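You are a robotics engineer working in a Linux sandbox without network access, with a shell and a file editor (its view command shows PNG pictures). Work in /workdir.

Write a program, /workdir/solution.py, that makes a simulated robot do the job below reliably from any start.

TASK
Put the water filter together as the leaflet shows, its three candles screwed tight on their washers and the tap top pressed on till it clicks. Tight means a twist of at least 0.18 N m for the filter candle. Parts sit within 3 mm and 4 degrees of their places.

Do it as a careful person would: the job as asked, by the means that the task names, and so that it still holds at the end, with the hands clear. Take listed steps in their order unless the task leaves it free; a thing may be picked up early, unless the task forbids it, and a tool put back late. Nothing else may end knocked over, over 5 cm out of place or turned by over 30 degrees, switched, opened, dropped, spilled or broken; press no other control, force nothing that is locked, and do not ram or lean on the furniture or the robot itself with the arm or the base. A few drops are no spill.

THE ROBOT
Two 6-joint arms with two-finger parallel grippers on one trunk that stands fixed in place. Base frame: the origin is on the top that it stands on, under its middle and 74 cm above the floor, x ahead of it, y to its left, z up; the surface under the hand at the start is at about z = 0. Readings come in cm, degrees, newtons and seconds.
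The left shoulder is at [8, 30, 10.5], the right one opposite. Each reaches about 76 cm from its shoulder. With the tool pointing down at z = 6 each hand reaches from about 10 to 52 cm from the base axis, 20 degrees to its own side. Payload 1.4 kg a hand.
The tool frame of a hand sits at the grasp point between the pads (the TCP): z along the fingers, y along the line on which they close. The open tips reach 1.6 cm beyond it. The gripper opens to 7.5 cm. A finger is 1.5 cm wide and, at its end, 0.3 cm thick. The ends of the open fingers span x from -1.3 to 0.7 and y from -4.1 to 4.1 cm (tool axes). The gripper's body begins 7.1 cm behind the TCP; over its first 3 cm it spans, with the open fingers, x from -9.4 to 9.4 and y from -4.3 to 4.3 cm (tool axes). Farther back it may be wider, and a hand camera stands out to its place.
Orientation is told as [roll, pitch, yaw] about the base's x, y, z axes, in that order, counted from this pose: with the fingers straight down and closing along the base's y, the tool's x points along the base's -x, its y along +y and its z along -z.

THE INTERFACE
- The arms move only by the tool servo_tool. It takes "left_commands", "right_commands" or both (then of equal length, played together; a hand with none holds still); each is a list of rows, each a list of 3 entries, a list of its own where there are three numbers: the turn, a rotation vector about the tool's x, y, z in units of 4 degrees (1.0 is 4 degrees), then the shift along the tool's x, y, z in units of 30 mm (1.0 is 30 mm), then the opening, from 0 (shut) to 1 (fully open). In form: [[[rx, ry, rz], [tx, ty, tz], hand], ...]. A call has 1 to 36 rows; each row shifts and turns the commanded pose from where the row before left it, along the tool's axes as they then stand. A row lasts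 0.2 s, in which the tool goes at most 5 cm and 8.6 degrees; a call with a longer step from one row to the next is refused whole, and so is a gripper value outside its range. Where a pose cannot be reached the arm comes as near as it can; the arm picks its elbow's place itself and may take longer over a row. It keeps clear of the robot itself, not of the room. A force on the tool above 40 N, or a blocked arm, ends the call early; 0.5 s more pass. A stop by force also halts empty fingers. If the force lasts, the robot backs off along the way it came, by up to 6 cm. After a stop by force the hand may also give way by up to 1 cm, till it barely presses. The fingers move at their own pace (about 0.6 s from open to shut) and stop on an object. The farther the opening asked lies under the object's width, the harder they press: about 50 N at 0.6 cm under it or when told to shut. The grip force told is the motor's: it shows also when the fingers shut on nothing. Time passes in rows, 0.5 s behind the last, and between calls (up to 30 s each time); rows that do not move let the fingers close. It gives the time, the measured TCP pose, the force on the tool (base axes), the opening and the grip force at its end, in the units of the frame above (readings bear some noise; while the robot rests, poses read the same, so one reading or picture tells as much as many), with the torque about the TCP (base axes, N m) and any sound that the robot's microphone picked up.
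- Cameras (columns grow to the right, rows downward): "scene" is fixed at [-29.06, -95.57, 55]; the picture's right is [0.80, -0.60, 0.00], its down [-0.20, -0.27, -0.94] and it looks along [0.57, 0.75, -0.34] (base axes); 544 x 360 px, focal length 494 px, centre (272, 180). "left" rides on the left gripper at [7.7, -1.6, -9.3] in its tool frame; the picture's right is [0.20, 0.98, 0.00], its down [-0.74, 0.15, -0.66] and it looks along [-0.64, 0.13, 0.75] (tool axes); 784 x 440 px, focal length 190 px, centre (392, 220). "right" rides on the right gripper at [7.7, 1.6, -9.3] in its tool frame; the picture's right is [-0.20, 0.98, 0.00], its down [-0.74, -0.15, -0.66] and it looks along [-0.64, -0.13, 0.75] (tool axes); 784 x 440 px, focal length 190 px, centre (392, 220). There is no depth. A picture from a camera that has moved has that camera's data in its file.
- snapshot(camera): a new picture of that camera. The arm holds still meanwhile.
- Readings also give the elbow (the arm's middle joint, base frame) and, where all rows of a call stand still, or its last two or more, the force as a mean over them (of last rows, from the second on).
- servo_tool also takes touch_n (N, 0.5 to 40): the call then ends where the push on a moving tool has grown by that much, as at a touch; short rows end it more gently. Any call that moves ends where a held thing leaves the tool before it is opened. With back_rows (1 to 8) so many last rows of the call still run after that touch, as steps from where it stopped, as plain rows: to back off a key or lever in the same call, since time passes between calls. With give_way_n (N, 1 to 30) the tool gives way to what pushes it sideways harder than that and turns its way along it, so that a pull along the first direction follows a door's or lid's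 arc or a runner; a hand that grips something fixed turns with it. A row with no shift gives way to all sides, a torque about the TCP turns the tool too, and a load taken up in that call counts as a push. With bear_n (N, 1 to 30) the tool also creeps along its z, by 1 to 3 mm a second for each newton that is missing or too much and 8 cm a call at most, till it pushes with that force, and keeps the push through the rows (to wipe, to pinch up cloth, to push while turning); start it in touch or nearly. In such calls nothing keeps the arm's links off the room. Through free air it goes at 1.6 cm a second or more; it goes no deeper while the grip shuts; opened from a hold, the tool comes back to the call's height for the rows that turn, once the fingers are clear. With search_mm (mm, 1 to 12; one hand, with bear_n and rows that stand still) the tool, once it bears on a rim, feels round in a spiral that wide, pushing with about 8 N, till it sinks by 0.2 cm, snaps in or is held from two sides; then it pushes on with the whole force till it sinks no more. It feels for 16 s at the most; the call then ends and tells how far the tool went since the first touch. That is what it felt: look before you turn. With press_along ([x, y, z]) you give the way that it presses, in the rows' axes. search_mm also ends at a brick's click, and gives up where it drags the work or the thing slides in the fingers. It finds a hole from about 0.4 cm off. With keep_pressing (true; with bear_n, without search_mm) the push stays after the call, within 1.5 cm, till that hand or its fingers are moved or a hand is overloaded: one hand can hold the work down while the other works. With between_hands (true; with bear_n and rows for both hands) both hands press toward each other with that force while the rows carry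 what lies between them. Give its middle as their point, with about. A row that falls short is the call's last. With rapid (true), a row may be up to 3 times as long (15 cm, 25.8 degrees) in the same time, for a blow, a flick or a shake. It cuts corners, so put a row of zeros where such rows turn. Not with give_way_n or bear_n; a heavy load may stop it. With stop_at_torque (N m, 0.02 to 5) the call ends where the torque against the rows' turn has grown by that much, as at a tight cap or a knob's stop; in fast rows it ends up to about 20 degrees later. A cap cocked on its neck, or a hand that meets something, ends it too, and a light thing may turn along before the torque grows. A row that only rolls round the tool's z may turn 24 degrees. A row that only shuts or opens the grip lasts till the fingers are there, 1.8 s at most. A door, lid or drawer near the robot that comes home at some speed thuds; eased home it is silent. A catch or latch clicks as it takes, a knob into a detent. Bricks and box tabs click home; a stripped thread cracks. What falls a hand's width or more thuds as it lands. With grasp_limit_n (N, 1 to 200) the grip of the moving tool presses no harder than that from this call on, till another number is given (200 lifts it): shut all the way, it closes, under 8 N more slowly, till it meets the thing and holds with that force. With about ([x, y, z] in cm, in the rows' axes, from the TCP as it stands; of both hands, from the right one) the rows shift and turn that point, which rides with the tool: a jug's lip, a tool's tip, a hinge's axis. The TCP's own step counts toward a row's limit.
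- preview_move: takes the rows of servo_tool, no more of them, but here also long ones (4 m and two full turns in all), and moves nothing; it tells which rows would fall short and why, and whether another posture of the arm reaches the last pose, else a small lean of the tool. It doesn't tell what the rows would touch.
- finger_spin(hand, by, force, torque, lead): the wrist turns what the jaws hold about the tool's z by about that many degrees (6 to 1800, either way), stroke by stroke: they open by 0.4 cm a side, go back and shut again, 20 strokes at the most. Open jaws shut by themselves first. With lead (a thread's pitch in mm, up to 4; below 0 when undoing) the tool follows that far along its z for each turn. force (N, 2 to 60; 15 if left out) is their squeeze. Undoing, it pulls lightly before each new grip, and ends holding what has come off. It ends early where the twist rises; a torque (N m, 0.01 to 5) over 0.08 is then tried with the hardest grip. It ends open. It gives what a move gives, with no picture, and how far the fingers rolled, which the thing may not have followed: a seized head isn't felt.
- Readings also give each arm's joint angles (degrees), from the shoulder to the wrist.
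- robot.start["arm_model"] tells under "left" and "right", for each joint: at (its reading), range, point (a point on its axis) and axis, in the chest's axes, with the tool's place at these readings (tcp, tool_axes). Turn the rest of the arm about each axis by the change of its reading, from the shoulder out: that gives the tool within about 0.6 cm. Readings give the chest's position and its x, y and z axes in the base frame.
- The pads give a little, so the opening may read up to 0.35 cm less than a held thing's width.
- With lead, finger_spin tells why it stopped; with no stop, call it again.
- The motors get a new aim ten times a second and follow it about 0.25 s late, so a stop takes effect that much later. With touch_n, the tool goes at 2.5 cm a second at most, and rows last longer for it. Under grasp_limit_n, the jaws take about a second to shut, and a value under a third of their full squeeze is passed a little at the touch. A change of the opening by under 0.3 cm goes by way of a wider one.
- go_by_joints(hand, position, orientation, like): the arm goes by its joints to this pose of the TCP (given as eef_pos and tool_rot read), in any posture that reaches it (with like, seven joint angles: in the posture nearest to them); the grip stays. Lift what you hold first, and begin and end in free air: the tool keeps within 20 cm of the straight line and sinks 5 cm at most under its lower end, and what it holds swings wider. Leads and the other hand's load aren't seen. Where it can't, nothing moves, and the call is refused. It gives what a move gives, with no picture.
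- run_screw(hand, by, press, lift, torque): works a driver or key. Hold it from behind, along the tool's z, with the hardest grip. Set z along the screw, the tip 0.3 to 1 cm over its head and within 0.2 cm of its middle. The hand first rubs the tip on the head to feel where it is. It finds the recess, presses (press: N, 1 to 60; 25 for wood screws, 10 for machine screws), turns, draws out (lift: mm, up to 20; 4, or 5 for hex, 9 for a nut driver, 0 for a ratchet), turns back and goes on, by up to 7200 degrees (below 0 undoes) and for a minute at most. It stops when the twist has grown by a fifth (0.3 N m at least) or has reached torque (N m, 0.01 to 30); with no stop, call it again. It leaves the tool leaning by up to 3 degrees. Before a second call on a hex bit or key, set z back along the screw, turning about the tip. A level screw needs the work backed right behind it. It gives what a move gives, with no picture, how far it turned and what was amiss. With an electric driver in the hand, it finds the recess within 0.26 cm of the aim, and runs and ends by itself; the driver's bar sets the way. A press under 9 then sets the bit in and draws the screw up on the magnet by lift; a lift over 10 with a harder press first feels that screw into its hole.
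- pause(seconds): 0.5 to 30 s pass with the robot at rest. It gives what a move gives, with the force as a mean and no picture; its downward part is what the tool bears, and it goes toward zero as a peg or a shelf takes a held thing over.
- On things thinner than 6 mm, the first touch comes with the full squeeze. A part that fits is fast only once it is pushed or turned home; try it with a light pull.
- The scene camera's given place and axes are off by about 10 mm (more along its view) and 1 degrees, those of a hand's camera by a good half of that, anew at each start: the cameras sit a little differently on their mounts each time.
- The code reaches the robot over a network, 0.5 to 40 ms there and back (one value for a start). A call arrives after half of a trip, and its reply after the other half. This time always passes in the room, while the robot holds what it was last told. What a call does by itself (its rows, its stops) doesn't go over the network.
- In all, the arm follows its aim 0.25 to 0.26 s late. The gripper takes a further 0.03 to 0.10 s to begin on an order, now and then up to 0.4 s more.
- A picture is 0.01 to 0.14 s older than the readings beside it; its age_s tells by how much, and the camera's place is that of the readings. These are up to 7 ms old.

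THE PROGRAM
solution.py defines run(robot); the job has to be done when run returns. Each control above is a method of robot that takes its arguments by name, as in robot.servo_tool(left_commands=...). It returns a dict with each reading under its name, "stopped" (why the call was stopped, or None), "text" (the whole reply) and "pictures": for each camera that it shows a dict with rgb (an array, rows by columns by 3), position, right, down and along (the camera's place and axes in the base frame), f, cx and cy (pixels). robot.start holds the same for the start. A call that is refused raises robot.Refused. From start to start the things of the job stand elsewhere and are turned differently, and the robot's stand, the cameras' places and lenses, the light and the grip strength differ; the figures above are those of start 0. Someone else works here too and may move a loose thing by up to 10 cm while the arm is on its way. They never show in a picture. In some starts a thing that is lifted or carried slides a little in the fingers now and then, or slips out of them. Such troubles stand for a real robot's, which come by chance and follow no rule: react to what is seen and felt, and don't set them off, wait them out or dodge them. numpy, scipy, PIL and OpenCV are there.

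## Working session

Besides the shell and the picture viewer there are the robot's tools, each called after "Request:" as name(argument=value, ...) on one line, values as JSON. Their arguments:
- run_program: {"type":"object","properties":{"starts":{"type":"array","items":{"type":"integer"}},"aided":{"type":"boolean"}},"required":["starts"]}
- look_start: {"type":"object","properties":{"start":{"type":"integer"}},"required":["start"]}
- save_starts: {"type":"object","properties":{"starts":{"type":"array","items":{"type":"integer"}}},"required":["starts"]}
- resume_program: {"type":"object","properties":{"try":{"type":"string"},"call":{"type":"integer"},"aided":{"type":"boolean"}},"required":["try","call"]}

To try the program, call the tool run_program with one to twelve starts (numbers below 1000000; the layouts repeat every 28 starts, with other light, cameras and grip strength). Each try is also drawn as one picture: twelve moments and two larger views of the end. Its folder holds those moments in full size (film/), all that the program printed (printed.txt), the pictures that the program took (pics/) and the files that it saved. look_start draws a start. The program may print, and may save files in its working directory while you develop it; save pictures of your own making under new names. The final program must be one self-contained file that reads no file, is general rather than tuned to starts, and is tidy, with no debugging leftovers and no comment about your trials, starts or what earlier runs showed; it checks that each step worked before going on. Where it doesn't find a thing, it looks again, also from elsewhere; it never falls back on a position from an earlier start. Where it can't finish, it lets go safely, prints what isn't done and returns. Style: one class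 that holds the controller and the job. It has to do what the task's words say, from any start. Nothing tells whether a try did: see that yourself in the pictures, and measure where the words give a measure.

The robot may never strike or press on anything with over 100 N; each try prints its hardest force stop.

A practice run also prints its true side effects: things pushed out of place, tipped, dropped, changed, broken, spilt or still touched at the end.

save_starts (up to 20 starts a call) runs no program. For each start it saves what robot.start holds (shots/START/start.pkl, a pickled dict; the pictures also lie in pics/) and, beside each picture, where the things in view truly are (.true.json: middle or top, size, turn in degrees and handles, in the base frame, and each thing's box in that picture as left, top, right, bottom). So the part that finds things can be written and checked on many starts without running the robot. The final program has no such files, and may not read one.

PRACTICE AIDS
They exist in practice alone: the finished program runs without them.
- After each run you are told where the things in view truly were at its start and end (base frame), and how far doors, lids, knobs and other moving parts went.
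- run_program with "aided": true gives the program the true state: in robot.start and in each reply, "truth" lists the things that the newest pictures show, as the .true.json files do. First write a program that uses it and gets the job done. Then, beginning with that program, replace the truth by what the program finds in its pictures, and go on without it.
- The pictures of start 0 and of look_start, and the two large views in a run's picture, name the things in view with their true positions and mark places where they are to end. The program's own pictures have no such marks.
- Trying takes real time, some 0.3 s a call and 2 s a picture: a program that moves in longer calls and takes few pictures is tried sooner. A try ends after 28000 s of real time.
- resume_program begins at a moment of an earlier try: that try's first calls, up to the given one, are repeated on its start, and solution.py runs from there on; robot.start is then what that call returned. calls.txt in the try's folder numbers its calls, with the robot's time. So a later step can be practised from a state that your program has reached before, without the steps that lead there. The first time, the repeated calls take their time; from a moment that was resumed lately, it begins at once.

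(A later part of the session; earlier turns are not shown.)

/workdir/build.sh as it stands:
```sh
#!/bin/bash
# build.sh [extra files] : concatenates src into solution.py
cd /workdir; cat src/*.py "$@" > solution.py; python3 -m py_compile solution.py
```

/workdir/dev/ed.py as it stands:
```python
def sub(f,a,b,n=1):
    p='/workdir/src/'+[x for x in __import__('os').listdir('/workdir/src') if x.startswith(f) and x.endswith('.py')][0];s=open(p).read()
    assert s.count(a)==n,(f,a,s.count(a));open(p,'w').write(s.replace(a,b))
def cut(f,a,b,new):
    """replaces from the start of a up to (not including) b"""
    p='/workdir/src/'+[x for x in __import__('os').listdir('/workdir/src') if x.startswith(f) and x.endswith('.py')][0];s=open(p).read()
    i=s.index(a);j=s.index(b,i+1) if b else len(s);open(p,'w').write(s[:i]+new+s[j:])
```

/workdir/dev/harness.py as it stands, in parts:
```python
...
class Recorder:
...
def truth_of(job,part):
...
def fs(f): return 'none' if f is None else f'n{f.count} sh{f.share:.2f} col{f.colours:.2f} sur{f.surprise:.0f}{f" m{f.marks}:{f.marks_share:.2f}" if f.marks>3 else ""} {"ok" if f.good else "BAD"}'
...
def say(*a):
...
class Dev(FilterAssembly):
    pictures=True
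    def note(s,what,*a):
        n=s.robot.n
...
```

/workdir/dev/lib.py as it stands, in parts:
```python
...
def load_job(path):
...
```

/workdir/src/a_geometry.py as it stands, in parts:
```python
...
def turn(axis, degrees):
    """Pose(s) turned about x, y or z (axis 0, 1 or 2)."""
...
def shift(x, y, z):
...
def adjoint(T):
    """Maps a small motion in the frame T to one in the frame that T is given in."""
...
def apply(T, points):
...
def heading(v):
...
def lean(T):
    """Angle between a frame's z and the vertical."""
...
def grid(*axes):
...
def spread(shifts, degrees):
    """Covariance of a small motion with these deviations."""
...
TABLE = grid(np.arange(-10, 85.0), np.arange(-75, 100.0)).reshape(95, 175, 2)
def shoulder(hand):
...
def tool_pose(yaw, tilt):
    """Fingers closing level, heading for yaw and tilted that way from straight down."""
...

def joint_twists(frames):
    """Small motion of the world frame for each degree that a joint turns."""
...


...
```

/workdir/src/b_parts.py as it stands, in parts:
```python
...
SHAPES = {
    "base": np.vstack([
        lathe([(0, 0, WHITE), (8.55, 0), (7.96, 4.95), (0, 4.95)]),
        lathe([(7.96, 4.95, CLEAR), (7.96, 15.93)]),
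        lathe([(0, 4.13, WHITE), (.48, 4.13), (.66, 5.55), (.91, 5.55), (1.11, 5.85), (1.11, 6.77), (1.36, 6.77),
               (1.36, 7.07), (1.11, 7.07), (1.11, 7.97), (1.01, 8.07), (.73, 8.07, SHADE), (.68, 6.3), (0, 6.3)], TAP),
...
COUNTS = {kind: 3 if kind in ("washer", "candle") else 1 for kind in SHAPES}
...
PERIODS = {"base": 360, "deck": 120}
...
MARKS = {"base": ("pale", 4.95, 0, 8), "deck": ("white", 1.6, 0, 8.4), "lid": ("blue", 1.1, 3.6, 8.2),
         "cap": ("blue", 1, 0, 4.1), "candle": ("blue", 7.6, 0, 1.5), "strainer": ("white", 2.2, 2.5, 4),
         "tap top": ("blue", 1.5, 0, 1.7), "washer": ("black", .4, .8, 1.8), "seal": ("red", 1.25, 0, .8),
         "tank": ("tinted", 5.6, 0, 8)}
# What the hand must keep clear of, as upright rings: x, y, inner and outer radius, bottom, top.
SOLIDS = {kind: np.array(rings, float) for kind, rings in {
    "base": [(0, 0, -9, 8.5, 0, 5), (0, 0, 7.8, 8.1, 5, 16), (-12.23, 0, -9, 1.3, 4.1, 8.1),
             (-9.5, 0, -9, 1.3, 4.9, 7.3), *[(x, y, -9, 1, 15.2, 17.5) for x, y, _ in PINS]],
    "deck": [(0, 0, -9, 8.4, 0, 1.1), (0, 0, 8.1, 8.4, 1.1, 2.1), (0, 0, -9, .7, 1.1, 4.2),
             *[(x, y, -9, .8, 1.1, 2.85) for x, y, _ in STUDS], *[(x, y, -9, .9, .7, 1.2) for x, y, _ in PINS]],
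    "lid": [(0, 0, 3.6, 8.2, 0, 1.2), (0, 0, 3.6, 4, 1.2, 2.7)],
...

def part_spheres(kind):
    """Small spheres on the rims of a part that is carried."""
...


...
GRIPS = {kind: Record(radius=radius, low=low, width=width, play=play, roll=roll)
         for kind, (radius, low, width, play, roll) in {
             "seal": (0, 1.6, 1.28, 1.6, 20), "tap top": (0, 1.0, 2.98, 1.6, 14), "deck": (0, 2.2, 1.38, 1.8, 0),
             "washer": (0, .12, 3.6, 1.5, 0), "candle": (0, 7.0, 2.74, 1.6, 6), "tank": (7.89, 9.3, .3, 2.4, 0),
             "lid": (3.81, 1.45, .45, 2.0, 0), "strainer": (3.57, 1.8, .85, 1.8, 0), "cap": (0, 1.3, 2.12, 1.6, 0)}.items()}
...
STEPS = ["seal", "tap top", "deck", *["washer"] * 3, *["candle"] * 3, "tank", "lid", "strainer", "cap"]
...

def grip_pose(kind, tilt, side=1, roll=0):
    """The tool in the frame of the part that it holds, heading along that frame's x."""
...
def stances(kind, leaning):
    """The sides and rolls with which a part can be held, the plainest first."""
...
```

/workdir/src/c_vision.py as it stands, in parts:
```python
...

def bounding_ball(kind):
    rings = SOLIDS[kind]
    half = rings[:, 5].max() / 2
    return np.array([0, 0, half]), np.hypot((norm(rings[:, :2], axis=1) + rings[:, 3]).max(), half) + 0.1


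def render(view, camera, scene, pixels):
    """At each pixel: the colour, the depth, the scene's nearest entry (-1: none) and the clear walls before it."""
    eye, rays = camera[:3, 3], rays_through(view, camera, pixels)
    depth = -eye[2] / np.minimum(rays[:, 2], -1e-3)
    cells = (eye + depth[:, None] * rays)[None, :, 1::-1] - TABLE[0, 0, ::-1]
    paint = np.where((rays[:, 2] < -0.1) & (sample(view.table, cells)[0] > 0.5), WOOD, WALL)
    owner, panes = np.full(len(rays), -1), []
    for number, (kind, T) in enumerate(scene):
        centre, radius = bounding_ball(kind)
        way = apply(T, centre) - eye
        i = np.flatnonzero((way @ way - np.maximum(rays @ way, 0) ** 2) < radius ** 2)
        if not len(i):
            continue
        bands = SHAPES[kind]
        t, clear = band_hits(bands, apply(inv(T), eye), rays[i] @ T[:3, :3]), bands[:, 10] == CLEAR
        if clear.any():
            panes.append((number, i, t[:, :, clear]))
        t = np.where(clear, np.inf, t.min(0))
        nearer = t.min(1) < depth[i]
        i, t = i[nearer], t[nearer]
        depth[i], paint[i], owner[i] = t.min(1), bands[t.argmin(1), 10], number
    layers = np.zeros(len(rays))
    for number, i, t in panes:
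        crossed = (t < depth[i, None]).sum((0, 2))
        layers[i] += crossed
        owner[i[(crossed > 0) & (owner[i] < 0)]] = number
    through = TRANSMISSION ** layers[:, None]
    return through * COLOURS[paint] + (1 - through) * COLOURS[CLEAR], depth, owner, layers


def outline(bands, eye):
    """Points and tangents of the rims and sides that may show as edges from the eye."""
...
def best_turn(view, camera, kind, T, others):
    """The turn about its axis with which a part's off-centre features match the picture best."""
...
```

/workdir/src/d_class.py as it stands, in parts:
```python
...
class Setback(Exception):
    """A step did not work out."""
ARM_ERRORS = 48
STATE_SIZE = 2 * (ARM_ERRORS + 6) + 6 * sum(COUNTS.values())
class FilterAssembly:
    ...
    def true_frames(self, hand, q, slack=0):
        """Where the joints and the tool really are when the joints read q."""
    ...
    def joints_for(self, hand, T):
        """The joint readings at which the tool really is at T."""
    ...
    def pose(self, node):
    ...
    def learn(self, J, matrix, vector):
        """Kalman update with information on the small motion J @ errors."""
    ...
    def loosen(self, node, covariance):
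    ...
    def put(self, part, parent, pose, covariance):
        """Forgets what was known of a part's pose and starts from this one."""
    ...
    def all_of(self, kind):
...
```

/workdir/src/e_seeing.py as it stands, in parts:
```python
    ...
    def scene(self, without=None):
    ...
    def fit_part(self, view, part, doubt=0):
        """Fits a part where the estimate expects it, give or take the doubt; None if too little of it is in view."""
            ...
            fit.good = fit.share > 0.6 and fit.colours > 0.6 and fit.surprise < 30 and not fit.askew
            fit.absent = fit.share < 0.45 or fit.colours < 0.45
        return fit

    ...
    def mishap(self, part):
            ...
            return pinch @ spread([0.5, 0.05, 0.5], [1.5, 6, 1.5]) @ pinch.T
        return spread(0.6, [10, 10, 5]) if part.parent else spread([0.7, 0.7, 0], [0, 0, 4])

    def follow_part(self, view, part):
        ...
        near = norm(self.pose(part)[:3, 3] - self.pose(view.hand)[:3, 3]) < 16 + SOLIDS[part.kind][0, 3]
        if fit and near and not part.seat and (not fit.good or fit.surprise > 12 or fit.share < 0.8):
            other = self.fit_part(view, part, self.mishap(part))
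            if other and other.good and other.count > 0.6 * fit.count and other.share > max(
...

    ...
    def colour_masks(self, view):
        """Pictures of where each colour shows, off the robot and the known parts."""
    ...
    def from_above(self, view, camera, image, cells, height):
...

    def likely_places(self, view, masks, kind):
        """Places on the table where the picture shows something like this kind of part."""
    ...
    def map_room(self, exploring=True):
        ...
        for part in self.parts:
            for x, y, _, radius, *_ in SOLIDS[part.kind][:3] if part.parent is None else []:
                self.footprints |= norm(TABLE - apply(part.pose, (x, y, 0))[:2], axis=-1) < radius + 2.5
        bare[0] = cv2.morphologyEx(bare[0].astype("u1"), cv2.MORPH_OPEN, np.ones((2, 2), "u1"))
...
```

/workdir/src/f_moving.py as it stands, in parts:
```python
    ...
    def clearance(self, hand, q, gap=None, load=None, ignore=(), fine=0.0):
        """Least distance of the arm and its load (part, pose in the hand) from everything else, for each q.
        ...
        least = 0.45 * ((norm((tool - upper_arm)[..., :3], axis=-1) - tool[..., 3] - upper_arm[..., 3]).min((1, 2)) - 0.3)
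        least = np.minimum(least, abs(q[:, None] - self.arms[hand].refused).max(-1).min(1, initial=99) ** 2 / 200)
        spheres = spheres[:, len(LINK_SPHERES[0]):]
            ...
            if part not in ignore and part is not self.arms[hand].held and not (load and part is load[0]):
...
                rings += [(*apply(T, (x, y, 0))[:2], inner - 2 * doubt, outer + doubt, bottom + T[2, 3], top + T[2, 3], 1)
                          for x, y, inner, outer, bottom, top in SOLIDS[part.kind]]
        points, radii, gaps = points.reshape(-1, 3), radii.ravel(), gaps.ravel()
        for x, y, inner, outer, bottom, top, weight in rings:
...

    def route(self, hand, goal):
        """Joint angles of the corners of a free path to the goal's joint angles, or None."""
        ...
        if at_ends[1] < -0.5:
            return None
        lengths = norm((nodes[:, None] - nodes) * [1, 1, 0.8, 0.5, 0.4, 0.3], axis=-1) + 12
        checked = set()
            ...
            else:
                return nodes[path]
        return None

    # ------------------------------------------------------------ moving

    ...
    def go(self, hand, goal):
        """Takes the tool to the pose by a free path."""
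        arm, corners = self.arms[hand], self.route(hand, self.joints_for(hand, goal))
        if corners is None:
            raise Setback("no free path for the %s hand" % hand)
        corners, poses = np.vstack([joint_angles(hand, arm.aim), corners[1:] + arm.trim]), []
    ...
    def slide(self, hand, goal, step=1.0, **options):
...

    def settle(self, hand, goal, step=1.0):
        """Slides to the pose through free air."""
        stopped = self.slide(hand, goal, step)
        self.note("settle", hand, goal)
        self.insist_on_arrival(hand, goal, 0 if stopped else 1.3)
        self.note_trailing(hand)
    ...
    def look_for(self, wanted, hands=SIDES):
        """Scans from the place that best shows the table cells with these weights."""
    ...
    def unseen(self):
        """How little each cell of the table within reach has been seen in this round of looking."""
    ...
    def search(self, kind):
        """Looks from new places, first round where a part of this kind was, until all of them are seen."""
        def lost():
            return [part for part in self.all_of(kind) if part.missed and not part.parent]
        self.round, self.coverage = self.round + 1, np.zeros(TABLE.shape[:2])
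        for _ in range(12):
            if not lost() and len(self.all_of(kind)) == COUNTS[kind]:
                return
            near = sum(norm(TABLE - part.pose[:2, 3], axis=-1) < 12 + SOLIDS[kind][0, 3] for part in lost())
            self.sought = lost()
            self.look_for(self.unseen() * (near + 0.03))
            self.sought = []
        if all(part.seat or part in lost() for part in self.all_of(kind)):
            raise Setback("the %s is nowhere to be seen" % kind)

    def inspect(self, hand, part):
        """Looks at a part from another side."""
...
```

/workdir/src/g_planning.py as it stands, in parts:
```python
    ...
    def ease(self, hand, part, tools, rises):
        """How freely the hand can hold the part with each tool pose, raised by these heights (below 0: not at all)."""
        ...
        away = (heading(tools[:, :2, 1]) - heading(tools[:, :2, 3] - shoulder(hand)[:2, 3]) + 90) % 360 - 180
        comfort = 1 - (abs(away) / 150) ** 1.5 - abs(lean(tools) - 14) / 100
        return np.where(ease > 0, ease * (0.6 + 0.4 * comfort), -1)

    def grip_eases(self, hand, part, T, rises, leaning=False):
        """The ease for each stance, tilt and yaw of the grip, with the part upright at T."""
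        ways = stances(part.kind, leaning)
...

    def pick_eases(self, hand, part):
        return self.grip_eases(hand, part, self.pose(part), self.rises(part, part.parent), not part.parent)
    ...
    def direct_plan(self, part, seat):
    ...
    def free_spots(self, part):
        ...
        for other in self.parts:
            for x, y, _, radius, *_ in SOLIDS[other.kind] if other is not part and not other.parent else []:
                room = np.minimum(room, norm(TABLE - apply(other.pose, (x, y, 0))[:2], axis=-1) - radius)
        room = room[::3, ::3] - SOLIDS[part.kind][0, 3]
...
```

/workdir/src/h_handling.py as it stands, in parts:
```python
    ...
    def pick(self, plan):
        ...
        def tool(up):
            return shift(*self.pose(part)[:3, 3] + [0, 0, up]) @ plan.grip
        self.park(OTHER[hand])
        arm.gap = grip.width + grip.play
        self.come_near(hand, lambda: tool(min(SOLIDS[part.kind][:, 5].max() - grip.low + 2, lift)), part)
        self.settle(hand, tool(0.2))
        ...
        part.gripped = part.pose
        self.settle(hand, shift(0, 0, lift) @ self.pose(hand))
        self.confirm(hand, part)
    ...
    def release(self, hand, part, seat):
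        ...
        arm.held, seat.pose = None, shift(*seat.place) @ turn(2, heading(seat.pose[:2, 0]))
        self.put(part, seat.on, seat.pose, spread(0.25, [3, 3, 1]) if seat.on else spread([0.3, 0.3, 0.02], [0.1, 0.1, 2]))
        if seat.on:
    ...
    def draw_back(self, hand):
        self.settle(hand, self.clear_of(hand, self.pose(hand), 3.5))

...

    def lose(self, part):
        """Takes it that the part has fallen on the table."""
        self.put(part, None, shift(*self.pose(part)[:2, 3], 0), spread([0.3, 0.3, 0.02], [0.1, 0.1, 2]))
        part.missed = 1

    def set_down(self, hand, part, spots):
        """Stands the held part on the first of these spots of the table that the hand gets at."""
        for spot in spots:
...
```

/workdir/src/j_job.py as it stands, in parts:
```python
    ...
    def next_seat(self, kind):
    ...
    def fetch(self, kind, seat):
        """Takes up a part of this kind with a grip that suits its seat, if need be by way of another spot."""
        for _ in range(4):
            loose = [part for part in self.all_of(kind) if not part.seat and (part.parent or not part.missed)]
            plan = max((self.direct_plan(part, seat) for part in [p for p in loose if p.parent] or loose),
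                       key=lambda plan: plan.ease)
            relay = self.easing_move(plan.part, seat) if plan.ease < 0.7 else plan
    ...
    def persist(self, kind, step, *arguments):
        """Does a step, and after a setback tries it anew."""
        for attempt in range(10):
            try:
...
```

View /workdir/v/a.png

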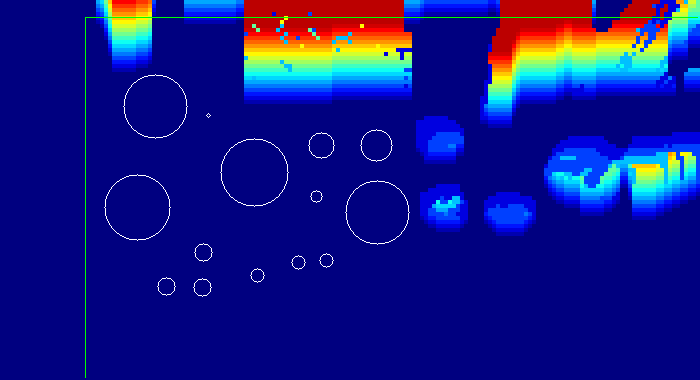

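```bash
cd /workdir; cat > dev/_e.py <<'E'
from ed import *
cut('f_','    def route(','    # ------------------------------------------------------------ moving','''    def vias(self, hand, ends):
        """Joint angles that a path between two others might pass: above and between them, and close round them."""
        tools, rng, count = self.true_frames(hand, ends)[6], self.rng, 400
        mix, side, (start, goal) = rng.random((3, count)), rng.integers(0, 2, count), ends[:, 0]
        swing = np.where(mix[0] < 0.5, ends[side, 0], start + (goal - start) * (2.6 * mix[0] - 1.45))
        radius = norm(tools[:, :2, 3] - shoulder(hand)[:2, 3], axis=1)[side] * np.where(mix[1] < 0.4, 1, 0.4 + 0.7 * mix[1])
        height = tools[side, 2, 3] + mix[2] ** 1.5 * (max(tools[:, 2, 3].max() + 8, 32) - tools[side, 2, 3])
        yaw = (heading(tools[:, :2, 1]) - 90 - ends[:, 0])[side] * (mix[0] < 0.4)
        tilt = np.minimum(lean(tools)[side] + rng.uniform(0, 1, count) ** 2 * 35, 65)
        far = self.joints_for(hand, shift(*shoulder(hand)[:2, 3], 0) @ turn(2, swing) @ shift(radius, 0, height)
                              @ tool_pose(yaw, tilt))
        up, back = np.array([(4, 0), (0, 4), (3, 3), (8, 0), (0, 8), (6, 6)]).T[..., None]
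        behind = self.joints_for(hand, shift(0, 0, up) @ tools @ shift(0, 0, -back)).reshape(-1, 6)
        near = ends[side] + rng.normal([0, -10, 0, 0, 0, 0], [5, 10, 12, 18, 18, 15], (count, 6)) * mix[2, :, None]
        return [(behind, 12), (far, 80), (near, 50)]

    def route(self, hand, goal, spare):
        """Joint angles of the corners of a path to the goal's joint angles with this much room, or None."""
        ends, load = np.array([self.arms[hand].q, goal]), self.load(hand)
        tools, at_ends = self.true_frames(hand, ends)[6], self.clearance(hand, ends, load=load)

        def roomy(qs):
            way = norm(self.true_frames(hand, qs)[6][:, None, :3, 3] - tools[:, :3, 3], axis=-1)
            return self.clearance(hand, qs, load=load) > np.minimum((at_ends - 0.3 + 0.08 * spare * way).min(1), spare)
        if at_ends[1] < -0.5:
            return None
        if roomy(np.linspace(*ends, 40)).all():
            return ends
        nodes = np.vstack([ends] + [qs[roomy(qs)][:most] for qs, most in self.vias(hand, ends)])
        lengths = norm((nodes[:, None] - nodes) * [1, 1, 0.8, 0.5, 0.4, 0.3], axis=-1) + 12
        checked = set()
        for _ in range(400):
            before = dijkstra(lengths ** 1.1, indices=1, return_predecessors=True)[1]
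            if before[0] < 0:
                break
            path = [0]
            while path[-1] != 1:
                path.append(before[path[-1]])
            for a, b in set(zip(path, path[1:])) - checked:
                if not roomy(np.linspace(nodes[a], nodes[b], int(lengths[a, b] / 2))).all():
                    lengths[a, b] = lengths[b, a] = 0
                    break
                checked.add((a, b))
            else:
                return nodes[path]
        return None

''')
sub('f_','''        arm, corners = self.arms[hand], self.route(hand, self.joints_for(hand, goal))
        if corners is None:
            raise''','''        arm, q = self.arms[hand], self.joints_for(hand, goal)
        corners = next(filter(len, (self.route(hand, q, spare) for spare in (1.8, 1.3, 0.9))), None)
        if corners is None:
            arm.refused = np.vstack([arm.refused, q])
            raise''')
sub('f_','with this much room, or None."""','with this much room, if any."""')
sub('f_','''-0.5:
            return None''','''-0.5:
            return []''')
sub('f_','''nodes[path]
        return None''','''nodes[path]
        return []''')
E
cd dev; python3 _e.py; cd ..; cat > dev/t18.py <<'E'
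from lib import *
job=load_job('runs/024_start16/ck_s18.pkl')
seat=job.next_seat('seal');part=job.all_of('seal')[0]
plan=job.direct_plan(part,seat);print(plan.ease,plan.hand)
h=plan.hand;arm=job.arms[h];arm.gap=2.9
goal=shift(*job.pose(part)[:3,3]+[0,0,2.9])@plan.grip
q=job.joints_for(h,goal)
for sp in (1.8,1.8,1.8,1.3,1.3,1.3,.9,.9):
    t=time.time();print(sp,np.round(job.route(h,q,sp)).tolist(),round(time.time()-t,1))
E
python3 dev/t18.py
```

```text
1.4019927260826106 left
1.8 [[32.0, 25.0, 59.0, 76.0, 19.0, 40.0], [9.0, 34.0, 42.0, 76.0, -26.0, -75.0], [12.0, 52.0, 46.0, 66.0, -31.0, -62.0]] 1.2
1.8 [[32.0, 25.0, 59.0, 76.0, 19.0, 40.0], [12.0, 43.0, 39.0, 69.0, -16.0, -57.0], [12.0, 52.0, 46.0, 66.0, -31.0, -62.0]] 0.3
1.8 [[32.0, 25.0, 59.0, 76.0, 19.0, 40.0], [12.0, 41.0, 38.0, 59.0, -12.0, -63.0], [12.0, 52.0, 46.0, 66.0, -31.0, -62.0]] 0.3
1.3 [[32.0, 25.0, 59.0, 76.0, 19.0, 40.0], [10.0, 45.0, 43.0, 71.0, -20.0, -56.0], [12.0, 52.0, 46.0, 66.0, -31.0, -62.0]] 0.2
1.3 [[32.0, 25.0, 59.0, 76.0, 19.0, 40.0], [9.0, 46.0, 36.0, 69.0, -28.0, -65.0], [12.0, 52.0, 46.0, 66.0, -31.0, -62.0]] 0.4
1.3 [[32.0, 25.0, 59.0, 76.0, 19.0, 40.0], [14.0, 39.0, 46.0, 57.0, -34.0, -60.0], [12.0, 52.0, 46.0, 66.0, -31.0, -62.0]] 0.3
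0.9 [[32.0, 25.0, 59.0, 76.0, 19.0, 40.0], [12.0, 37.0, 56.0, 59.0, -17.0, -59.0], [12.0, 52.0, 46.0, 66.0, -31.0, -62.0]] 0.3
0.9 [[32.0, 25.0, 59.0, 76.0, 19.0, 40.0], [12.0, 41.0, 43.0, 68.0, -30.0, -64.0], [12.0, 52.0, 46.0, 66.0, -31.0, -62.0]] 0.3
```

```bash
cd /workdir; cat > dev/_e.py <<'E'
from ed import *
# routes and taboos
sub('f_','''        if at_ends[1] < -0.5:
            return []
        if roomy(np.linspace(*ends, 40)).all():
            return ends
        nodes = np.vstack([ends] + [qs[roomy(qs)][:most] for qs, most in self.vias(hand, ends)])
        lengths = norm((nodes[:, None] - nodes) * [1, 1, 0.8, 0.5, 0.4, 0.3], axis=-1) + 12
        checked = set()
''','''
        def passable(a, b):
            return roomy(np.linspace(a, b, int(travel(a, b) / 2))).all()
        if at_ends[1] < -0.5:
            return []
        if passable(*ends):
            return ends
        nodes = np.vstack([ends] + [qs[roomy(qs)][:most] for qs, most in self.vias(hand, ends)])
        lengths, checked = travel(nodes[:, None], nodes), set()
''')
sub('f_','if not roomy(np.linspace(nodes[a], nodes[b], int(lengths[a, b] / 2))).all():','if not passable(nodes[a], nodes[b]):')
sub('a_','def joint_twists(','''def travel(start, end):
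    """The cost of a move from one set of joint angles to another."""
    return norm((end - start) * [1, 1, 0.8, 0.5, 0.4, 0.3], axis=-1) + 12


def joint_twists(''')
sub('f_','.max(-1).min(1, initial=99) ** 2 / 200)','.max(-1).min(1, initial=99) / 7 - 0.4)')
sub('f_','''    def settle(self, hand, goal, step=1.0):
        """Slides to the pose through free air."""
        stopped = self.slide(hand, goal, step)''','''    def settle(self, hand, goal, within=1.3):
        """Slides to the pose through free air."""
        stopped = self.slide(hand, goal)''')
sub('f_','0 if stopped else 1.3','0 if stopped else within')
sub('h_','self.settle(hand, shift(0, 0, lift) @ self.pose(hand))','self.settle(hand, shift(0, 0, lift) @ self.pose(hand), within=3)')
sub('h_','self.pose(hand), 3.5))','self.pose(hand), 3.5), within=2.2)')
sub('j_','''        for _ in range(4):
            hand, part, seat = self.persist''','''        for _ in range(4):
            for arm in self.arms.values():
                arm.refused = np.zeros((0, 6))
            hand, part, seat = self.persist''')
# false alarms
sub('e_','fit.absent = fit.share < 0.45 or fit.colours < 0.45','fit.absent = fit.share < (0.3 if part.parent or part.kind == "base" else 0.45) or fit.colours < 0.45')
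sub('e_','''        if fit and near and not part.seat and (not fit.good or fit.surprise > 12 or fit.share < 0.8):
''','''        held = isinstance(part.parent, str)
        if fit and near and not part.seat and (not fit.good or fit.surprise > 12 or held and fit.share < 0.8):
''')
# lying parts
sub('b_','''# What the hand must keep clear of''','''# The parts that may come to lie on their sides, and how they show then.
FALLEN_MARKS = {"seal": ("red", .9, 0, 1), "tap top": ("blue", 1.5, 0, 1.8), "candle": ("cream", 3, 0, 2.8)}
# What the hand must keep clear of''')
sub('b_','def part_spheres(','''def bounding_ball(kind):
    rings = SOLIDS[kind]
    half = rings[:, 5].max() / 2
    return np.array([0, 0, half]), np.hypot((norm(rings[:, :2], axis=1) + rings[:, 3]).max(), half) + 0.1


def lies(T):
    return lean(T) > 60


def squared(T):
    """The pose without its small tilt and its turn about its own axis."""
    return shift(*T[:3, 3]) @ (turn(2, heading(T[:2, 2])) @ turn(1, 90) if lies(T) else np.eye(4))


def on_its_side(kind):
    """The pose of a part that lies along x, with its middle over the origin."""
    return shift(0, 0, SOLIDS[kind][0, 3]) @ turn(1, 90) @ shift(*-bounding_ball(kind)[0])


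def on_level(kind, T, shifts, degrees):
    """Covariance of the pose of a part that can only slide and turn on what it rests on."""
    A = adjoint(inv(T) @ shift(*apply(T, bounding_ball(kind)[0])))
    return A @ spread([shifts, shifts, 0.02], [0.1, 0.1, degrees]) @ A.T


def solids(kind, T):
    """The upright rings that a part at this pose fills."""
    rings = SOLIDS[kind]
    if lies(T):
        radius, length = rings[0, 3], rings[:, 5].max()
        return np.array([(x, y, -9, radius, z - radius, z + radius)
                         for x, y, z in apply(T, np.linspace((0, 0, 0.1 * length), (0, 0, 0.85 * length), 3))])
    return np.c_[apply(T, rings[:, :3] * [1, 1, 0])[:, :2], rings[:, 2:4], rings[:, 4:] + T[2, 3]]


def part_spheres(''')
cut('c_','def bounding_ball','def render(','')
sub('b_','TILTS, YAWS = np.arange(0, 73, 4.0), np.arange(-180, 180, 10.0)','''TILTS, YAWS = np.arange(-48, 73, 4.0), np.arange(-180, 180, 10.0)''')
sub('g_','''        comfort = 1 - (abs(away) / 150) ** 1.5 - abs(lean(tools) - 14) / 100
        return np.where(ease > 0, ease * (0.6 + 0.4 * comfort), -1)''','''        comfort = 1 - (abs(away) / 150) ** 1.5 - abs(lean(tools) - 14) / 100
        return np.where(ease > 0, ease * (0.6 + 0.4 * comfort) * (1 - abs(tools[:, 2, 1])), -1)''')
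cut('g_','''        """The ease for each stance''','    def pick_eases','''        """The ease for each stance, tilt and yaw of the grip, with the part at T.

        Only a part that has fallen over is held with the fingers leaning back.
        """
        ways = stances(part.kind, leaning)
        way, tilts, yaws = grid(np.arange(len(ways)), TILTS, YAWS).T
        tools = squared(T) @ turn(2, yaws) @ grip_pose(part.kind, tilts, *ways[way.astype(int)].T)
        eases, tried = np.full(len(tools), -1.0), ((tilts >= 0) | lies(self.pose(part))) & (tools[:, 2, 2] < -0.2)
        eases[tried] = self.ease(hand, part, tools[tried], rises)
        return eases.reshape(-1, len(TILTS), len(YAWS))

''')
sub('h_','return shift(*self.pose(part)[:3, 3] + [0, 0, up]) @ plan.grip','return shift(0, 0, up) @ squared(self.pose(part)) @ plan.grip')
sub('h_','''        self.come_near(hand, lambda: tool(min(SOLIDS[part.kind][:, 5].max() - grip.low + 2, lift)), part)''',
'''        above = lift if lies(self.pose(part)) else min(SOLIDS[part.kind][:, 5].max() - grip.low + 2, lift)
        self.come_near(hand, lambda: tool(above), part)''')
sub('h_','''spread(0.25, [3, 3, 1]) if seat.on else spread([0.3, 0.3, 0.02], [0.1, 0.1, 2]))''','''spread(0.25, [3, 3, 1]) if seat.on else on_level(part.kind, seat.pose, 0.3, 2))''')
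cut('h_','    def lose(','    def set_down','''    def lose(self, part):
        """Takes it that the part has fallen on the table."""
        below = shift(*self.pose(part)[:2, 3], 0)
        self.put(part, None, below, on_level(part.kind, below, 0.3, 2))
        part.missed = 2

''')
sub('f_','''                T, doubt = self.pose(part), 10 * (part in self.sought)
                rings += [(*apply(T, (x, y, 0))[:2], inner - 2 * doubt, outer + doubt, bottom + T[2, 3], top + T[2, 3], 1)
                          for x, y, inner, outer, bottom, top in SOLIDS[part.kind]]
''','''                doubt = np.array([0, 0, -20, 10, 0, 0]) * (part in self.sought)
                rings += [(*ring, 1) for ring in solids(part.kind, self.pose(part)) + doubt]
''')
sub('g_','''            for x, y, _, radius, *_ in SOLIDS[other.kind] if other is not part and not other.parent else []:
                room = np.minimum(room, norm(TABLE - apply(other.pose, (x, y, 0))[:2], axis=-1) - radius)''','''            for x, y, _, radius, *_ in solids(other.kind, other.pose) if other is not part and not other.parent else []:
                room = np.minimum(room, norm(TABLE - (x, y), axis=-1) - radius)''')
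sub('e_','''            for x, y, _, radius, *_ in SOLIDS[part.kind][:3] if part.parent is None else []:
                self.footprints |= norm(TABLE - apply(part.pose, (x, y, 0))[:2], axis=-1) < radius + 2.5''','''            for x, y, _, radius, *_ in solids(part.kind, part.pose)[:3] if part.parent is None else []:
                self.footprints |= norm(TABLE - (x, y), axis=-1) < radius + 2.5''')
sub('e_','if part.parent else spread([0.7, 0.7, 0], [0, 0, 4])','if part.parent else on_level(part.kind, part.pose, 0.7, 5)')
sub('e_','''                 "pale":''','''                 "cream": (bright > level - 0.02) & (blue > -0.36) & (blue < 0.05) & (red < 0.55 * warmth),
                 "pale":''')
cut('e_','    def likely_places','    def note(','''    def likely_places(self, view, masks, mark):
        """Places on the table where the picture shows something like this mark."""
        colour, height, inner, outer = mark
        step, camera = np.clip(outer / 4, 0.3, 1), self.pose(self.arms[view.hand].camera)
        xs, ys = np.arange(-3, 74, step), np.arange(-55, 85, step)
        cells = grid(xs, ys).reshape(len(xs), len(ys), 2)
        radii = np.hypot(*np.meshgrid(*[np.arange(-7 - outer // step, 8 + outer // step) * step] * 2))
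        ring, around = (radii >= inner) & (radii <= outer), (radii > 1.3 * outer) & (radii < 1.3 * outer + 3 * step)
        kernel = ring / ring.sum() - 0.8 * around / around.sum()
        score = cv2.filter2D(self.from_above(view, camera, masks[colour], cells, height), -1, kernel)
        score[norm(cells - camera[:2, 3], axis=-1) > min(2.5 * (camera[2, 3] - height), 35 + 4 * outer)] = 0
        for _ in range(5 if outer < 3 else 3):
            best = np.unravel_index(score.argmax(), score.shape)
            if score[best] < 0.3:
                return
            yield cells[best]
            score[norm(cells - cells[best], axis=-1) < max(1.2 * outer, 3)] = 0

    def try_pose(self, view, part, T, shifts, degrees):
        self.put(part, None, T, on_level(part.kind, T, shifts, degrees))
        return self.fit_part(view, part)

    def try_place(self, view, part, place, fallen):
        """Fits a part that may stand about here, turned any way, or lie here if it may have fallen."""
        slack = 0.3 + 0.15 * MARKS[part.kind][3] * (2 if part.kind == "tank" else 1) + 0.2 * fallen
        fits = [self.try_pose(view, part, shift(*place, 0), slack, 0)]
        for yaw in range(0, 360, 20) if fallen else []:
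            fits.append(self.try_pose(view, part, shift(*place, 0) @ turn(2, yaw) @ on_its_side(part.kind), slack, 8))
        fit = max(filter(None, fits), default=None,
                  key=lambda fit: fit.share + fit.colours + 0.1 * np.log(fit.count) - 0.03 * lies(fit.pose))
        if not fit or fit.share < 0.4:
            return None
        camera, centre = self.pose(self.arms[view.hand].camera), bounding_ball(part.kind)[0]
        rest = turn(2, heading(fit.pose[:2, 2])) @ on_its_side(part.kind) if lies(fit.pose) else np.eye(4)
        if part.kind in PERIODS:
            rest = turn(2, heading(fit.pose[:2, 0]) + best_turn(view, camera, part.kind, fit.pose, self.scene(part)))
        eye, sight = camera[:3, 3], apply(fit.pose, centre) - camera[:3, 3]
        place = (eye + sight * (apply(rest, centre)[2] - eye[2]) / min(sight[2], -1))[:2]
        fit = self.try_pose(view, part, shift(*place, 0) @ rest, 0.5, 6 if lies(rest) else 2)
        if not fit or part.kind in PERIODS and (fit.marks < 14 or fit.marks_share < 0.62):
            return None
        return fit

    def lost(self, kind):
        return [part for part in self.all_of(kind) if part.missed and not part.parent]

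    def detect(self, view):
        """Searches a picture for the parts that are not known, or not where they were."""
        masks = self.colour_masks(view)
        for kind in SHAPES:
            fallen = kind in FALLEN_MARKS and any(part.missed > 1 or lies(part.pose) for part in self.lost(kind))
            for place in self.likely_places(view, masks, (FALLEN_MARKS if fallen else MARKS)[kind]):
                lost = self.lost(kind)
                if len(self.all_of(kind)) == COUNTS[kind] and not lost:
                    break
                if any(norm(place - ring[:2]) < ring[3] + SOLIDS[kind][0, 3] - 0.5
                       for p in self.parts if not p.parent and p not in lost for ring in solids(p.kind, p.pose)[:2]):
                    continue
                near = min(lost, key=lambda p: norm(p.pose[:2, 3] - place), default=None)
                if near and len(self.all_of(kind)) < COUNTS[kind] and norm(near.pose[:2, 3] - place) > 12:
                    near = None
                free = set(range(2 * (ARM_ERRORS + 6), STATE_SIZE, 6)) - {p.at for p in self.parts}
                part = near or Record(kind=kind, at=min(free), seat=None)
                before = dict(vars(part)), self.covariance.copy()
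                fit = self.try_place(view, part, place, fallen)
                self.note("try", view, part, place, fit)
                if fit and fit.good and min(fit.share, fit.colours) > 0.7 and fit.count > 9 + 0.7 * MARKS[kind][3] ** 2:
                    self.parts += [] if near else [part]
                    self.loosen(part, on_level(kind, part.pose, 20, 20 * lies(part.pose)))
                    self.learn(fit.J, fit.matrix, fit.vector)
                    view.fits[part.at] = fit
                    masks = self.colour_masks(view)
                else:
                    vars(part).update(before[0])
                    self.covariance = before[1]

''')
cut('f_','''        def lost():''','    def inspect','''        self.round, self.coverage = self.round + 1, np.zeros(TABLE.shape[:2])
        for _ in range(12):
            self.sought = self.lost(kind)
            if not self.sought and len(self.all_of(kind)) == COUNTS[kind]:
                return
            near = sum(norm(TABLE - part.pose[:2, 3], axis=-1) < 12 + SOLIDS[kind][0, 3] for part in self.sought)
            self.look_for(self.unseen() * (near + 0.03))
        self.sought = []
        if all(part.seat or part in self.lost(kind) for part in self.all_of(kind)):
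            raise Setback("the %s is nowhere to be seen" % kind)

''')
E
cd dev; python3 _e.py; cd ..; grep -n "TILTS" src/*.py | cut -c1-170
cat > dev/x10.py <<'E'
import random
class Dropper(Dev):
    DROPS={'seal':1,'tap top':1,'deck':1,'washer':1,'candle':3,'tank':1,'lid':1,'strainer':1,'cap':1}
    def screw_down(s,c): pass
    def play(s,hand,poses,**o):
        arm=s.arms[hand];s.dropped=getattr(s,'dropped',{})
        if arm.held and len(poses)>8 and not s.dropped.get(arm.held.at):
            s.dropped[arm.held.at]=1;k=int(s.rng.uniform(.1,.6)*len(poses))+1
            super().play(hand,poses[:k],**o);kind=arm.held.kind;z=s.pose(arm.held)[:3,3]
            arm.gap=GRIPS[kind].width+1.5;super().play(hand,[arm.aim]*3)
            arm.gap=0;say(s.robot.n,'DROP',kind,z.round(1),[(t['centre'],t['tilt']) for t in [truth_of(s,arm.held)] if t])
            return super().play(hand,[arm.aim]*3)
        return super().play(hand,poses,**o)
    def note(s,what,*a):
        if what=='try' and a[3] and a[1].missed==0 and s.round>2:
            v,p,place,f=a;t=truth_of(s,p)
            if f.good: say(s.robot.n,'FOUND',p.kind,fs(f),apply(f.pose,bounding_ball(p.kind)[0]).round(1),f.pose[:3,2].round(2),t and (t['centre'],t['tilt'],t['yaw']))
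        super().note(what,*a)
STEPS[:]=['seal','tap top','deck','washer','candle','candle']
@guarded
def run(robot,box):
    job=Dropper(Recorder(robot));box.append(job)
    job.assemble()
E
sed -i 's/for attempt in range(10)/for attempt in range(10)/' src/j_job.py; ./build.sh dev/harness.py dev/x10.py;  time OMP_NUM_THREADS=1 python3 dev/plans.py 0 1 13 16
```

```text
src/b_parts.py:139:TILTS, YAWS = np.arange(-48, 73, 4.0), np.arange(-180, 180, 10.0)
src/g_planning.py:24:        way, tilts, yaws = grid(np.arange(len(ways)), TILTS, YAWS).T
src/g_planning.py:28:        return eases.reshape(-1, len(TILTS), len(YAWS))
src/g_planning.py:44:        grip, square = (turn(2, YAWS[pick]) @ grip_pose(part.kind, TILTS[tilt], side, r) for r in (roll, 0))
src/i_screwing.py:11:            strokes.append(Record(worth=worth.max(), hand=hand, grip=grip_pose("candle", TILTS[tilt]),
0 021_start0 6s
1 021_start1 tap top [18. 32.] l 0.9 pick [1.3 0.9] place [1.8 1.3] | 4s
13 024_start13 5s
16 024_start16 washer [16. 35.] l 0.3 pick [ 0.4 -1. ] place [ 1.8 -1. ] MOVE washer l [38. 54.] 0.6 | 6s
real	0m12.429s
user	0m20.734s
sys	0m0.274s
```

Request:
run_program(starts=[16,19,23,24], aided=true)

```text
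start 16: the program ran to its end; ended at 170 s after 84 calls; force stops 0; side effects: none; picture: runs/025_start16/film.png
truly, at the start (base frame, cm): water filter base middle [39.7, 35.0, 8.8], turned -90.0 degrees; tap seal middle [56.1, 46.1, 1.3], turned 120.0 degrees; candle deck middle [34.3, 64.4, 2.1], turned -89.0 degrees; sealing washer middle [19.0, 17.6, 0.4], turned -97.0 degrees; sealing washer middle [15.8, 35.0, 0.4], turned 43.0 degrees; sealing washer middle [18.7, 24.6, 0.4], turned -131.0 degrees; upper tank middle [58.5, 59.1, 5.6], turned 75.0 degrees; filter lid middle [30.5, 4.5, 1.4], turned -90.0 degrees; strainer cup middle [47.6, 18.0, 1.4], turned -82.0 degrees; filler cap middle [47.3, 4.5, 1.5], turned -96.0 degrees; tap top middle [35.0, 19.7, 1.6], turned -158.0 degrees; filter candle middle [13.2, 48.7, 4.2], turned -24.0 degrees; filter candle middle [13.6, 57.6, 4.2], turned -36.0 degrees; filter candle middle [21.9, 48.3, 4.2], turned -20.0 degrees; steamer hood middle [51.0, -30.0, 8.8], turned -90.0 degrees; idli mould middle [27.9, -29.0, 2.1], turned -90.0 degrees
truly, at the end (base frame, cm): water filter base middle [39.7, 35.0, 8.8], turned -90.0 degrees; candle deck middle [34.3, 64.4, 2.1], turned -89.0 degrees; sealing washer middle [15.8, 35.0, 0.4], turned 43.0 degrees; sealing washer middle [18.7, 24.6, 0.4], turned -131.0 degrees; upper tank middle [58.5, 59.1, 5.6], turned 75.0 degrees; filter lid middle [30.5, 4.5, 1.4], turned -90.0 degrees; strainer cup middle [47.6, 18.0, 1.4], turned -82.0 degrees; filler cap middle [47.3, 4.5, 1.5], turned -96.0 degrees; filter candle middle [13.2, 48.7, 4.2], turned -24.0 degrees; filter candle middle [13.6, 57.6, 4.2], turned -36.0 degrees; filter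 candle middle [21.9, 48.3, 4.2], turned -20.0 degrees; post knob middle [23.0, -42.0, 1.1], turned -90.0 degrees; idli mould middle [27.9, -29.0, 2.1], turned -90.0 degrees; steamer dish middle [37.5, -46.0, 7.9], turned -90.0 degrees; idli middle [34.0, -63.7, 1.5], turned -90.0 degrees; steamer hood middle [51.0, -30.0, 8.8], turned -90.0 degrees
Not fitted: seal, tap top, deck, washer, candle, candle (no hand can take the seal to its place).

start 19: the program ran to its end; ended at 622 s after 325 calls; force stops 0; side effects: wf deck was dropped, not set down; wf candle1 was dropped, not set down; wf candle2 was dropped, not set down; picture: runs/025_start19/film.png
truly, at the start (base frame, cm): water filter base middle [42.8, 24.6, 8.8], turned -91.0 degrees; tap seal middle [18.6, 28.0, 1.3], turned -104.0 degrees; candle deck middle [32.9, 54.5, 2.1], turned -90.0 degrees; sealing washer middle [35.7, 39.1, 0.4], turned -130.0 degrees; sealing washer middle [14.1, 5.9, 0.4], turned 69.0 degrees; sealing washer middle [23.7, 13.8, 0.4], turned -173.0 degrees; upper tank middle [56.4, 48.3, 5.6], turned -64.0 degrees; filter lid middle [30.7, -0.8, 1.4], turned -90.0 degrees; strainer cup middle [49.0, 7.9, 1.4], turned -88.0 degrees; filler cap middle [50.2, -3.9, 1.5], turned -91.0 degrees; tap top middle [32.6, 10.8, 1.6], turned -76.0 degrees; filter candle middle [26.6, 23.8, 4.2], turned 79.0 degrees; filter candle middle [17.6, 45.9, 4.2], turned 99.0 degrees; filter candle middle [16.0, 18.2, 4.2], turned -49.0 degrees; idli mould middle [46.5, -22.3, 2.1], turned -110.0 degrees; steamer hood middle [51.0, -40.0, 8.8], turned -90.0 degrees
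truly, at the end (base frame, cm): water filter base middle [42.8, 24.6, 8.8], turned -91.0 degrees; candle deck middle [45.4, 24.6, 17.4], turned -91.0 degrees; sealing washer middle [46.6, 20.9, 16.8], turned -145.0 degrees; sealing washer middle [29.1, -0.5, 0.4], turned 168.0 degrees; sealing washer middle [23.7, 13.8, 0.4], turned -173.0 degrees; upper tank middle [56.4, 48.3, 5.6], turned -64.0 degrees; filter lid middle [30.7, -0.8, 1.4], turned -90.0 degrees; strainer cup middle [49.0, 7.9, 1.4], turned -88.0 degrees; filler cap middle [50.2, -3.9, 1.5], turned -91.0 degrees; tap top middle [32.4, 24.7, 8.7], turned -75.0 degrees; filter candle middle [33.2, 15.6, 2.3], turned 98.0 degrees; filter candle middle [50.8, 37.2, 2.3], turned 92.0 degrees; filter candle middle [13.5, 15.0, 2.3], turned -106.0 degrees; idli mould middle [27.9, -39.0, 2.1], turned -90.0 degrees; steamer hood middle [51.0, -40.0, 8.8], turned -90.0 degrees; steamer dish middle [37.5, -56.0, 7.9], turned -90.0 degrees
Not fitted: candle, candle (the left hand was held up).

start 23: the program ran to its end; ended at 310 s after 140 calls; force stops 0; side effects: none; picture: runs/025_start23/film.png
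truly, at the start (base frame, cm): water filter base middle [39.7, 15.0, 8.8], turned -90.0 degrees; tap seal middle [54.6, 5.5, 1.3], turned 156.0 degrees; candle deck middle [32.9, 44.5, 2.1], turned -90.0 degrees; sealing washer middle [17.2, 3.9, 0.4], turned 138.0 degrees; sealing washer middle [19.9, 19.2, 0.4], turned 51.0 degrees; sealing washer middle [30.0, -2.2, 0.4], turned -5.0 degrees; upper tank middle [53.6, 37.5, 5.6], turned -97.0 degrees; filter lid middle [31.8, -15.4, 1.4], turned -90.0 degrees; strainer cup middle [50.2, -3.2, 1.4], turned -90.0 degrees; filler cap middle [50.5, -14.4, 1.5], turned -93.0 degrees; tap top middle [11.7, -13.0, 1.6], turned 151.0 degrees; filter candle middle [14.7, 41.3, 4.2], turned 88.0 degrees; filter candle middle [32.2, 30.3, 4.2], turned 161.0 degrees; filter candle middle [60.6, 23.3, 4.2], turned -109.0 degrees; idli mould middle [46.5, -32.3, 2.1], turned -110.0 degrees; idli mould middle [30.0, -33.3, 2.1], turned -55.0 degrees
truly, at the end (base frame, cm): water filter base middle [39.7, 15.0, 8.8], turned -90.0 degrees; candle deck middle [32.9, 44.5, 2.1], turned -90.0 degrees; sealing washer middle [17.2, 3.9, 0.4], turned 138.0 degrees; sealing washer middle [19.9, 19.2, 0.4], turned 51.0 degrees; sealing washer middle [30.0, -2.2, 0.4], turned -5.0 degrees; upper tank middle [53.6, 37.5, 5.6], turned -97.0 degrees; filter lid middle [31.8, -15.4, 1.4], turned -90.0 degrees; strainer cup middle [50.2, -3.2, 1.4], turned -90.0 degrees; filler cap middle [50.5, -14.4, 1.5], turned -93.0 degrees; tap top middle [5.9, 16.3, 1.5], turned -88.0 degrees; filter candle middle [14.7, 41.3, 4.2], turned 88.0 degrees; filter candle middle [60.6, 23.3, 4.2], turned -109.0 degrees; idli mould middle [27.9,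 -49.0, 2.1], turned -90.0 degrees; idli mould middle [30.0, -33.3, 2.1], turned -55.0 degrees; post knob middle [23.0, -62.0, 1.1], turned -90.0 degrees; steamer hood middle [51.0, -50.0, 8.8], turned -90.0 degrees
Not fitted: tap top, deck, washer, candle, candle (the left hand did not arrive (out of reach)).

start 24: the program ran to its end; ended at 699 s after 289 calls; force stops 0; side effects: none; picture: runs/025_start24/film.png
truly, at the start (base frame, cm): water filter base middle [35.5, 4.2, 8.8], turned -96.0 degrees; tap seal middle [53.0, -22.4, 1.3], turned -109.0 degrees; candle deck middle [31.9, 35.2, 2.1], turned 94.0 degrees; sealing washer middle [17.1, -2.6, 0.4], turned 98.0 degrees; sealing washer middle [33.4, 20.8, 0.4], turned 166.0 degrees; upper tank middle [54.5, 30.3, 5.6], turned 27.0 degrees; filter lid middle [30.5, -25.5, 1.4], turned -90.0 degrees; strainer cup middle [45.3, -13.1, 1.4], turned -103.0 degrees; filler cap middle [44.2, -24.4, 1.5], turned -1.0 degrees; tap top middle [56.2, 12.1, 1.6], turned 81.0 degrees; filter candle middle [18.2, -18.8, 4.2], turned 4.0 degrees; filter candle middle [14.9, 16.5, 4.2], turned 123.0 degrees; filter candle middle [13.7, 8.4, 4.2], turned 76.0 degrees; idli mould middle [46.5, -42.3, 2.1], turned -110.0 degrees; idli mould middle [30.0, -43.3, 2.1], turned -55.0 degrees; water filter leaflet middle [67.1, -14.5, 13.3], turned -89.0 degrees
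truly, at the end (base frame, cm): water filter base middle [35.5, 4.2, 8.8], turned -96.0 degrees; tap seal middle [39.4, 2.7, 5.7], turned -170.0 degrees; candle deck middle [31.9, 35.2, 2.1], turned 94.0 degrees; sealing washer middle [17.1, -2.6, 0.4], turned 98.0 degrees; sealing washer middle [33.4, 20.8, 0.4], turned 166.0 degrees; sealing washer middle [23.4, -10.9, 0.4], turned 124.0 degrees; upper tank middle [59.0, 22.3, 5.6], turned 28.0 degrees; filter lid middle [30.5, -25.5, 1.4], turned -90.0 degrees; strainer cup middle [45.3, -13.1, 1.4], turned -103.0 degrees; filler cap middle [44.2, -24.4, 1.5], turned -1.0 degrees; tap top middle [56.2, 12.1, 1.6], turned 81.0 degrees; filter candle middle [18.2, -18.8, 4.2], turned 4.0 degrees; filter candle middle [14.9, 16.5, 4.2], turned 123.0 degrees; filter candle middle [13.7, 8.4, 4.2], turned 76.0 degrees; idli mould middle [30.0, -43.3, 2.1], turned -55.0 degrees; idli mould middle [27.9, -59.0, 2.1], turned -90.0 degrees
Not fitted: seal, tap top, deck, washer, candle, candle (the seal is nowhere to be seen).
```

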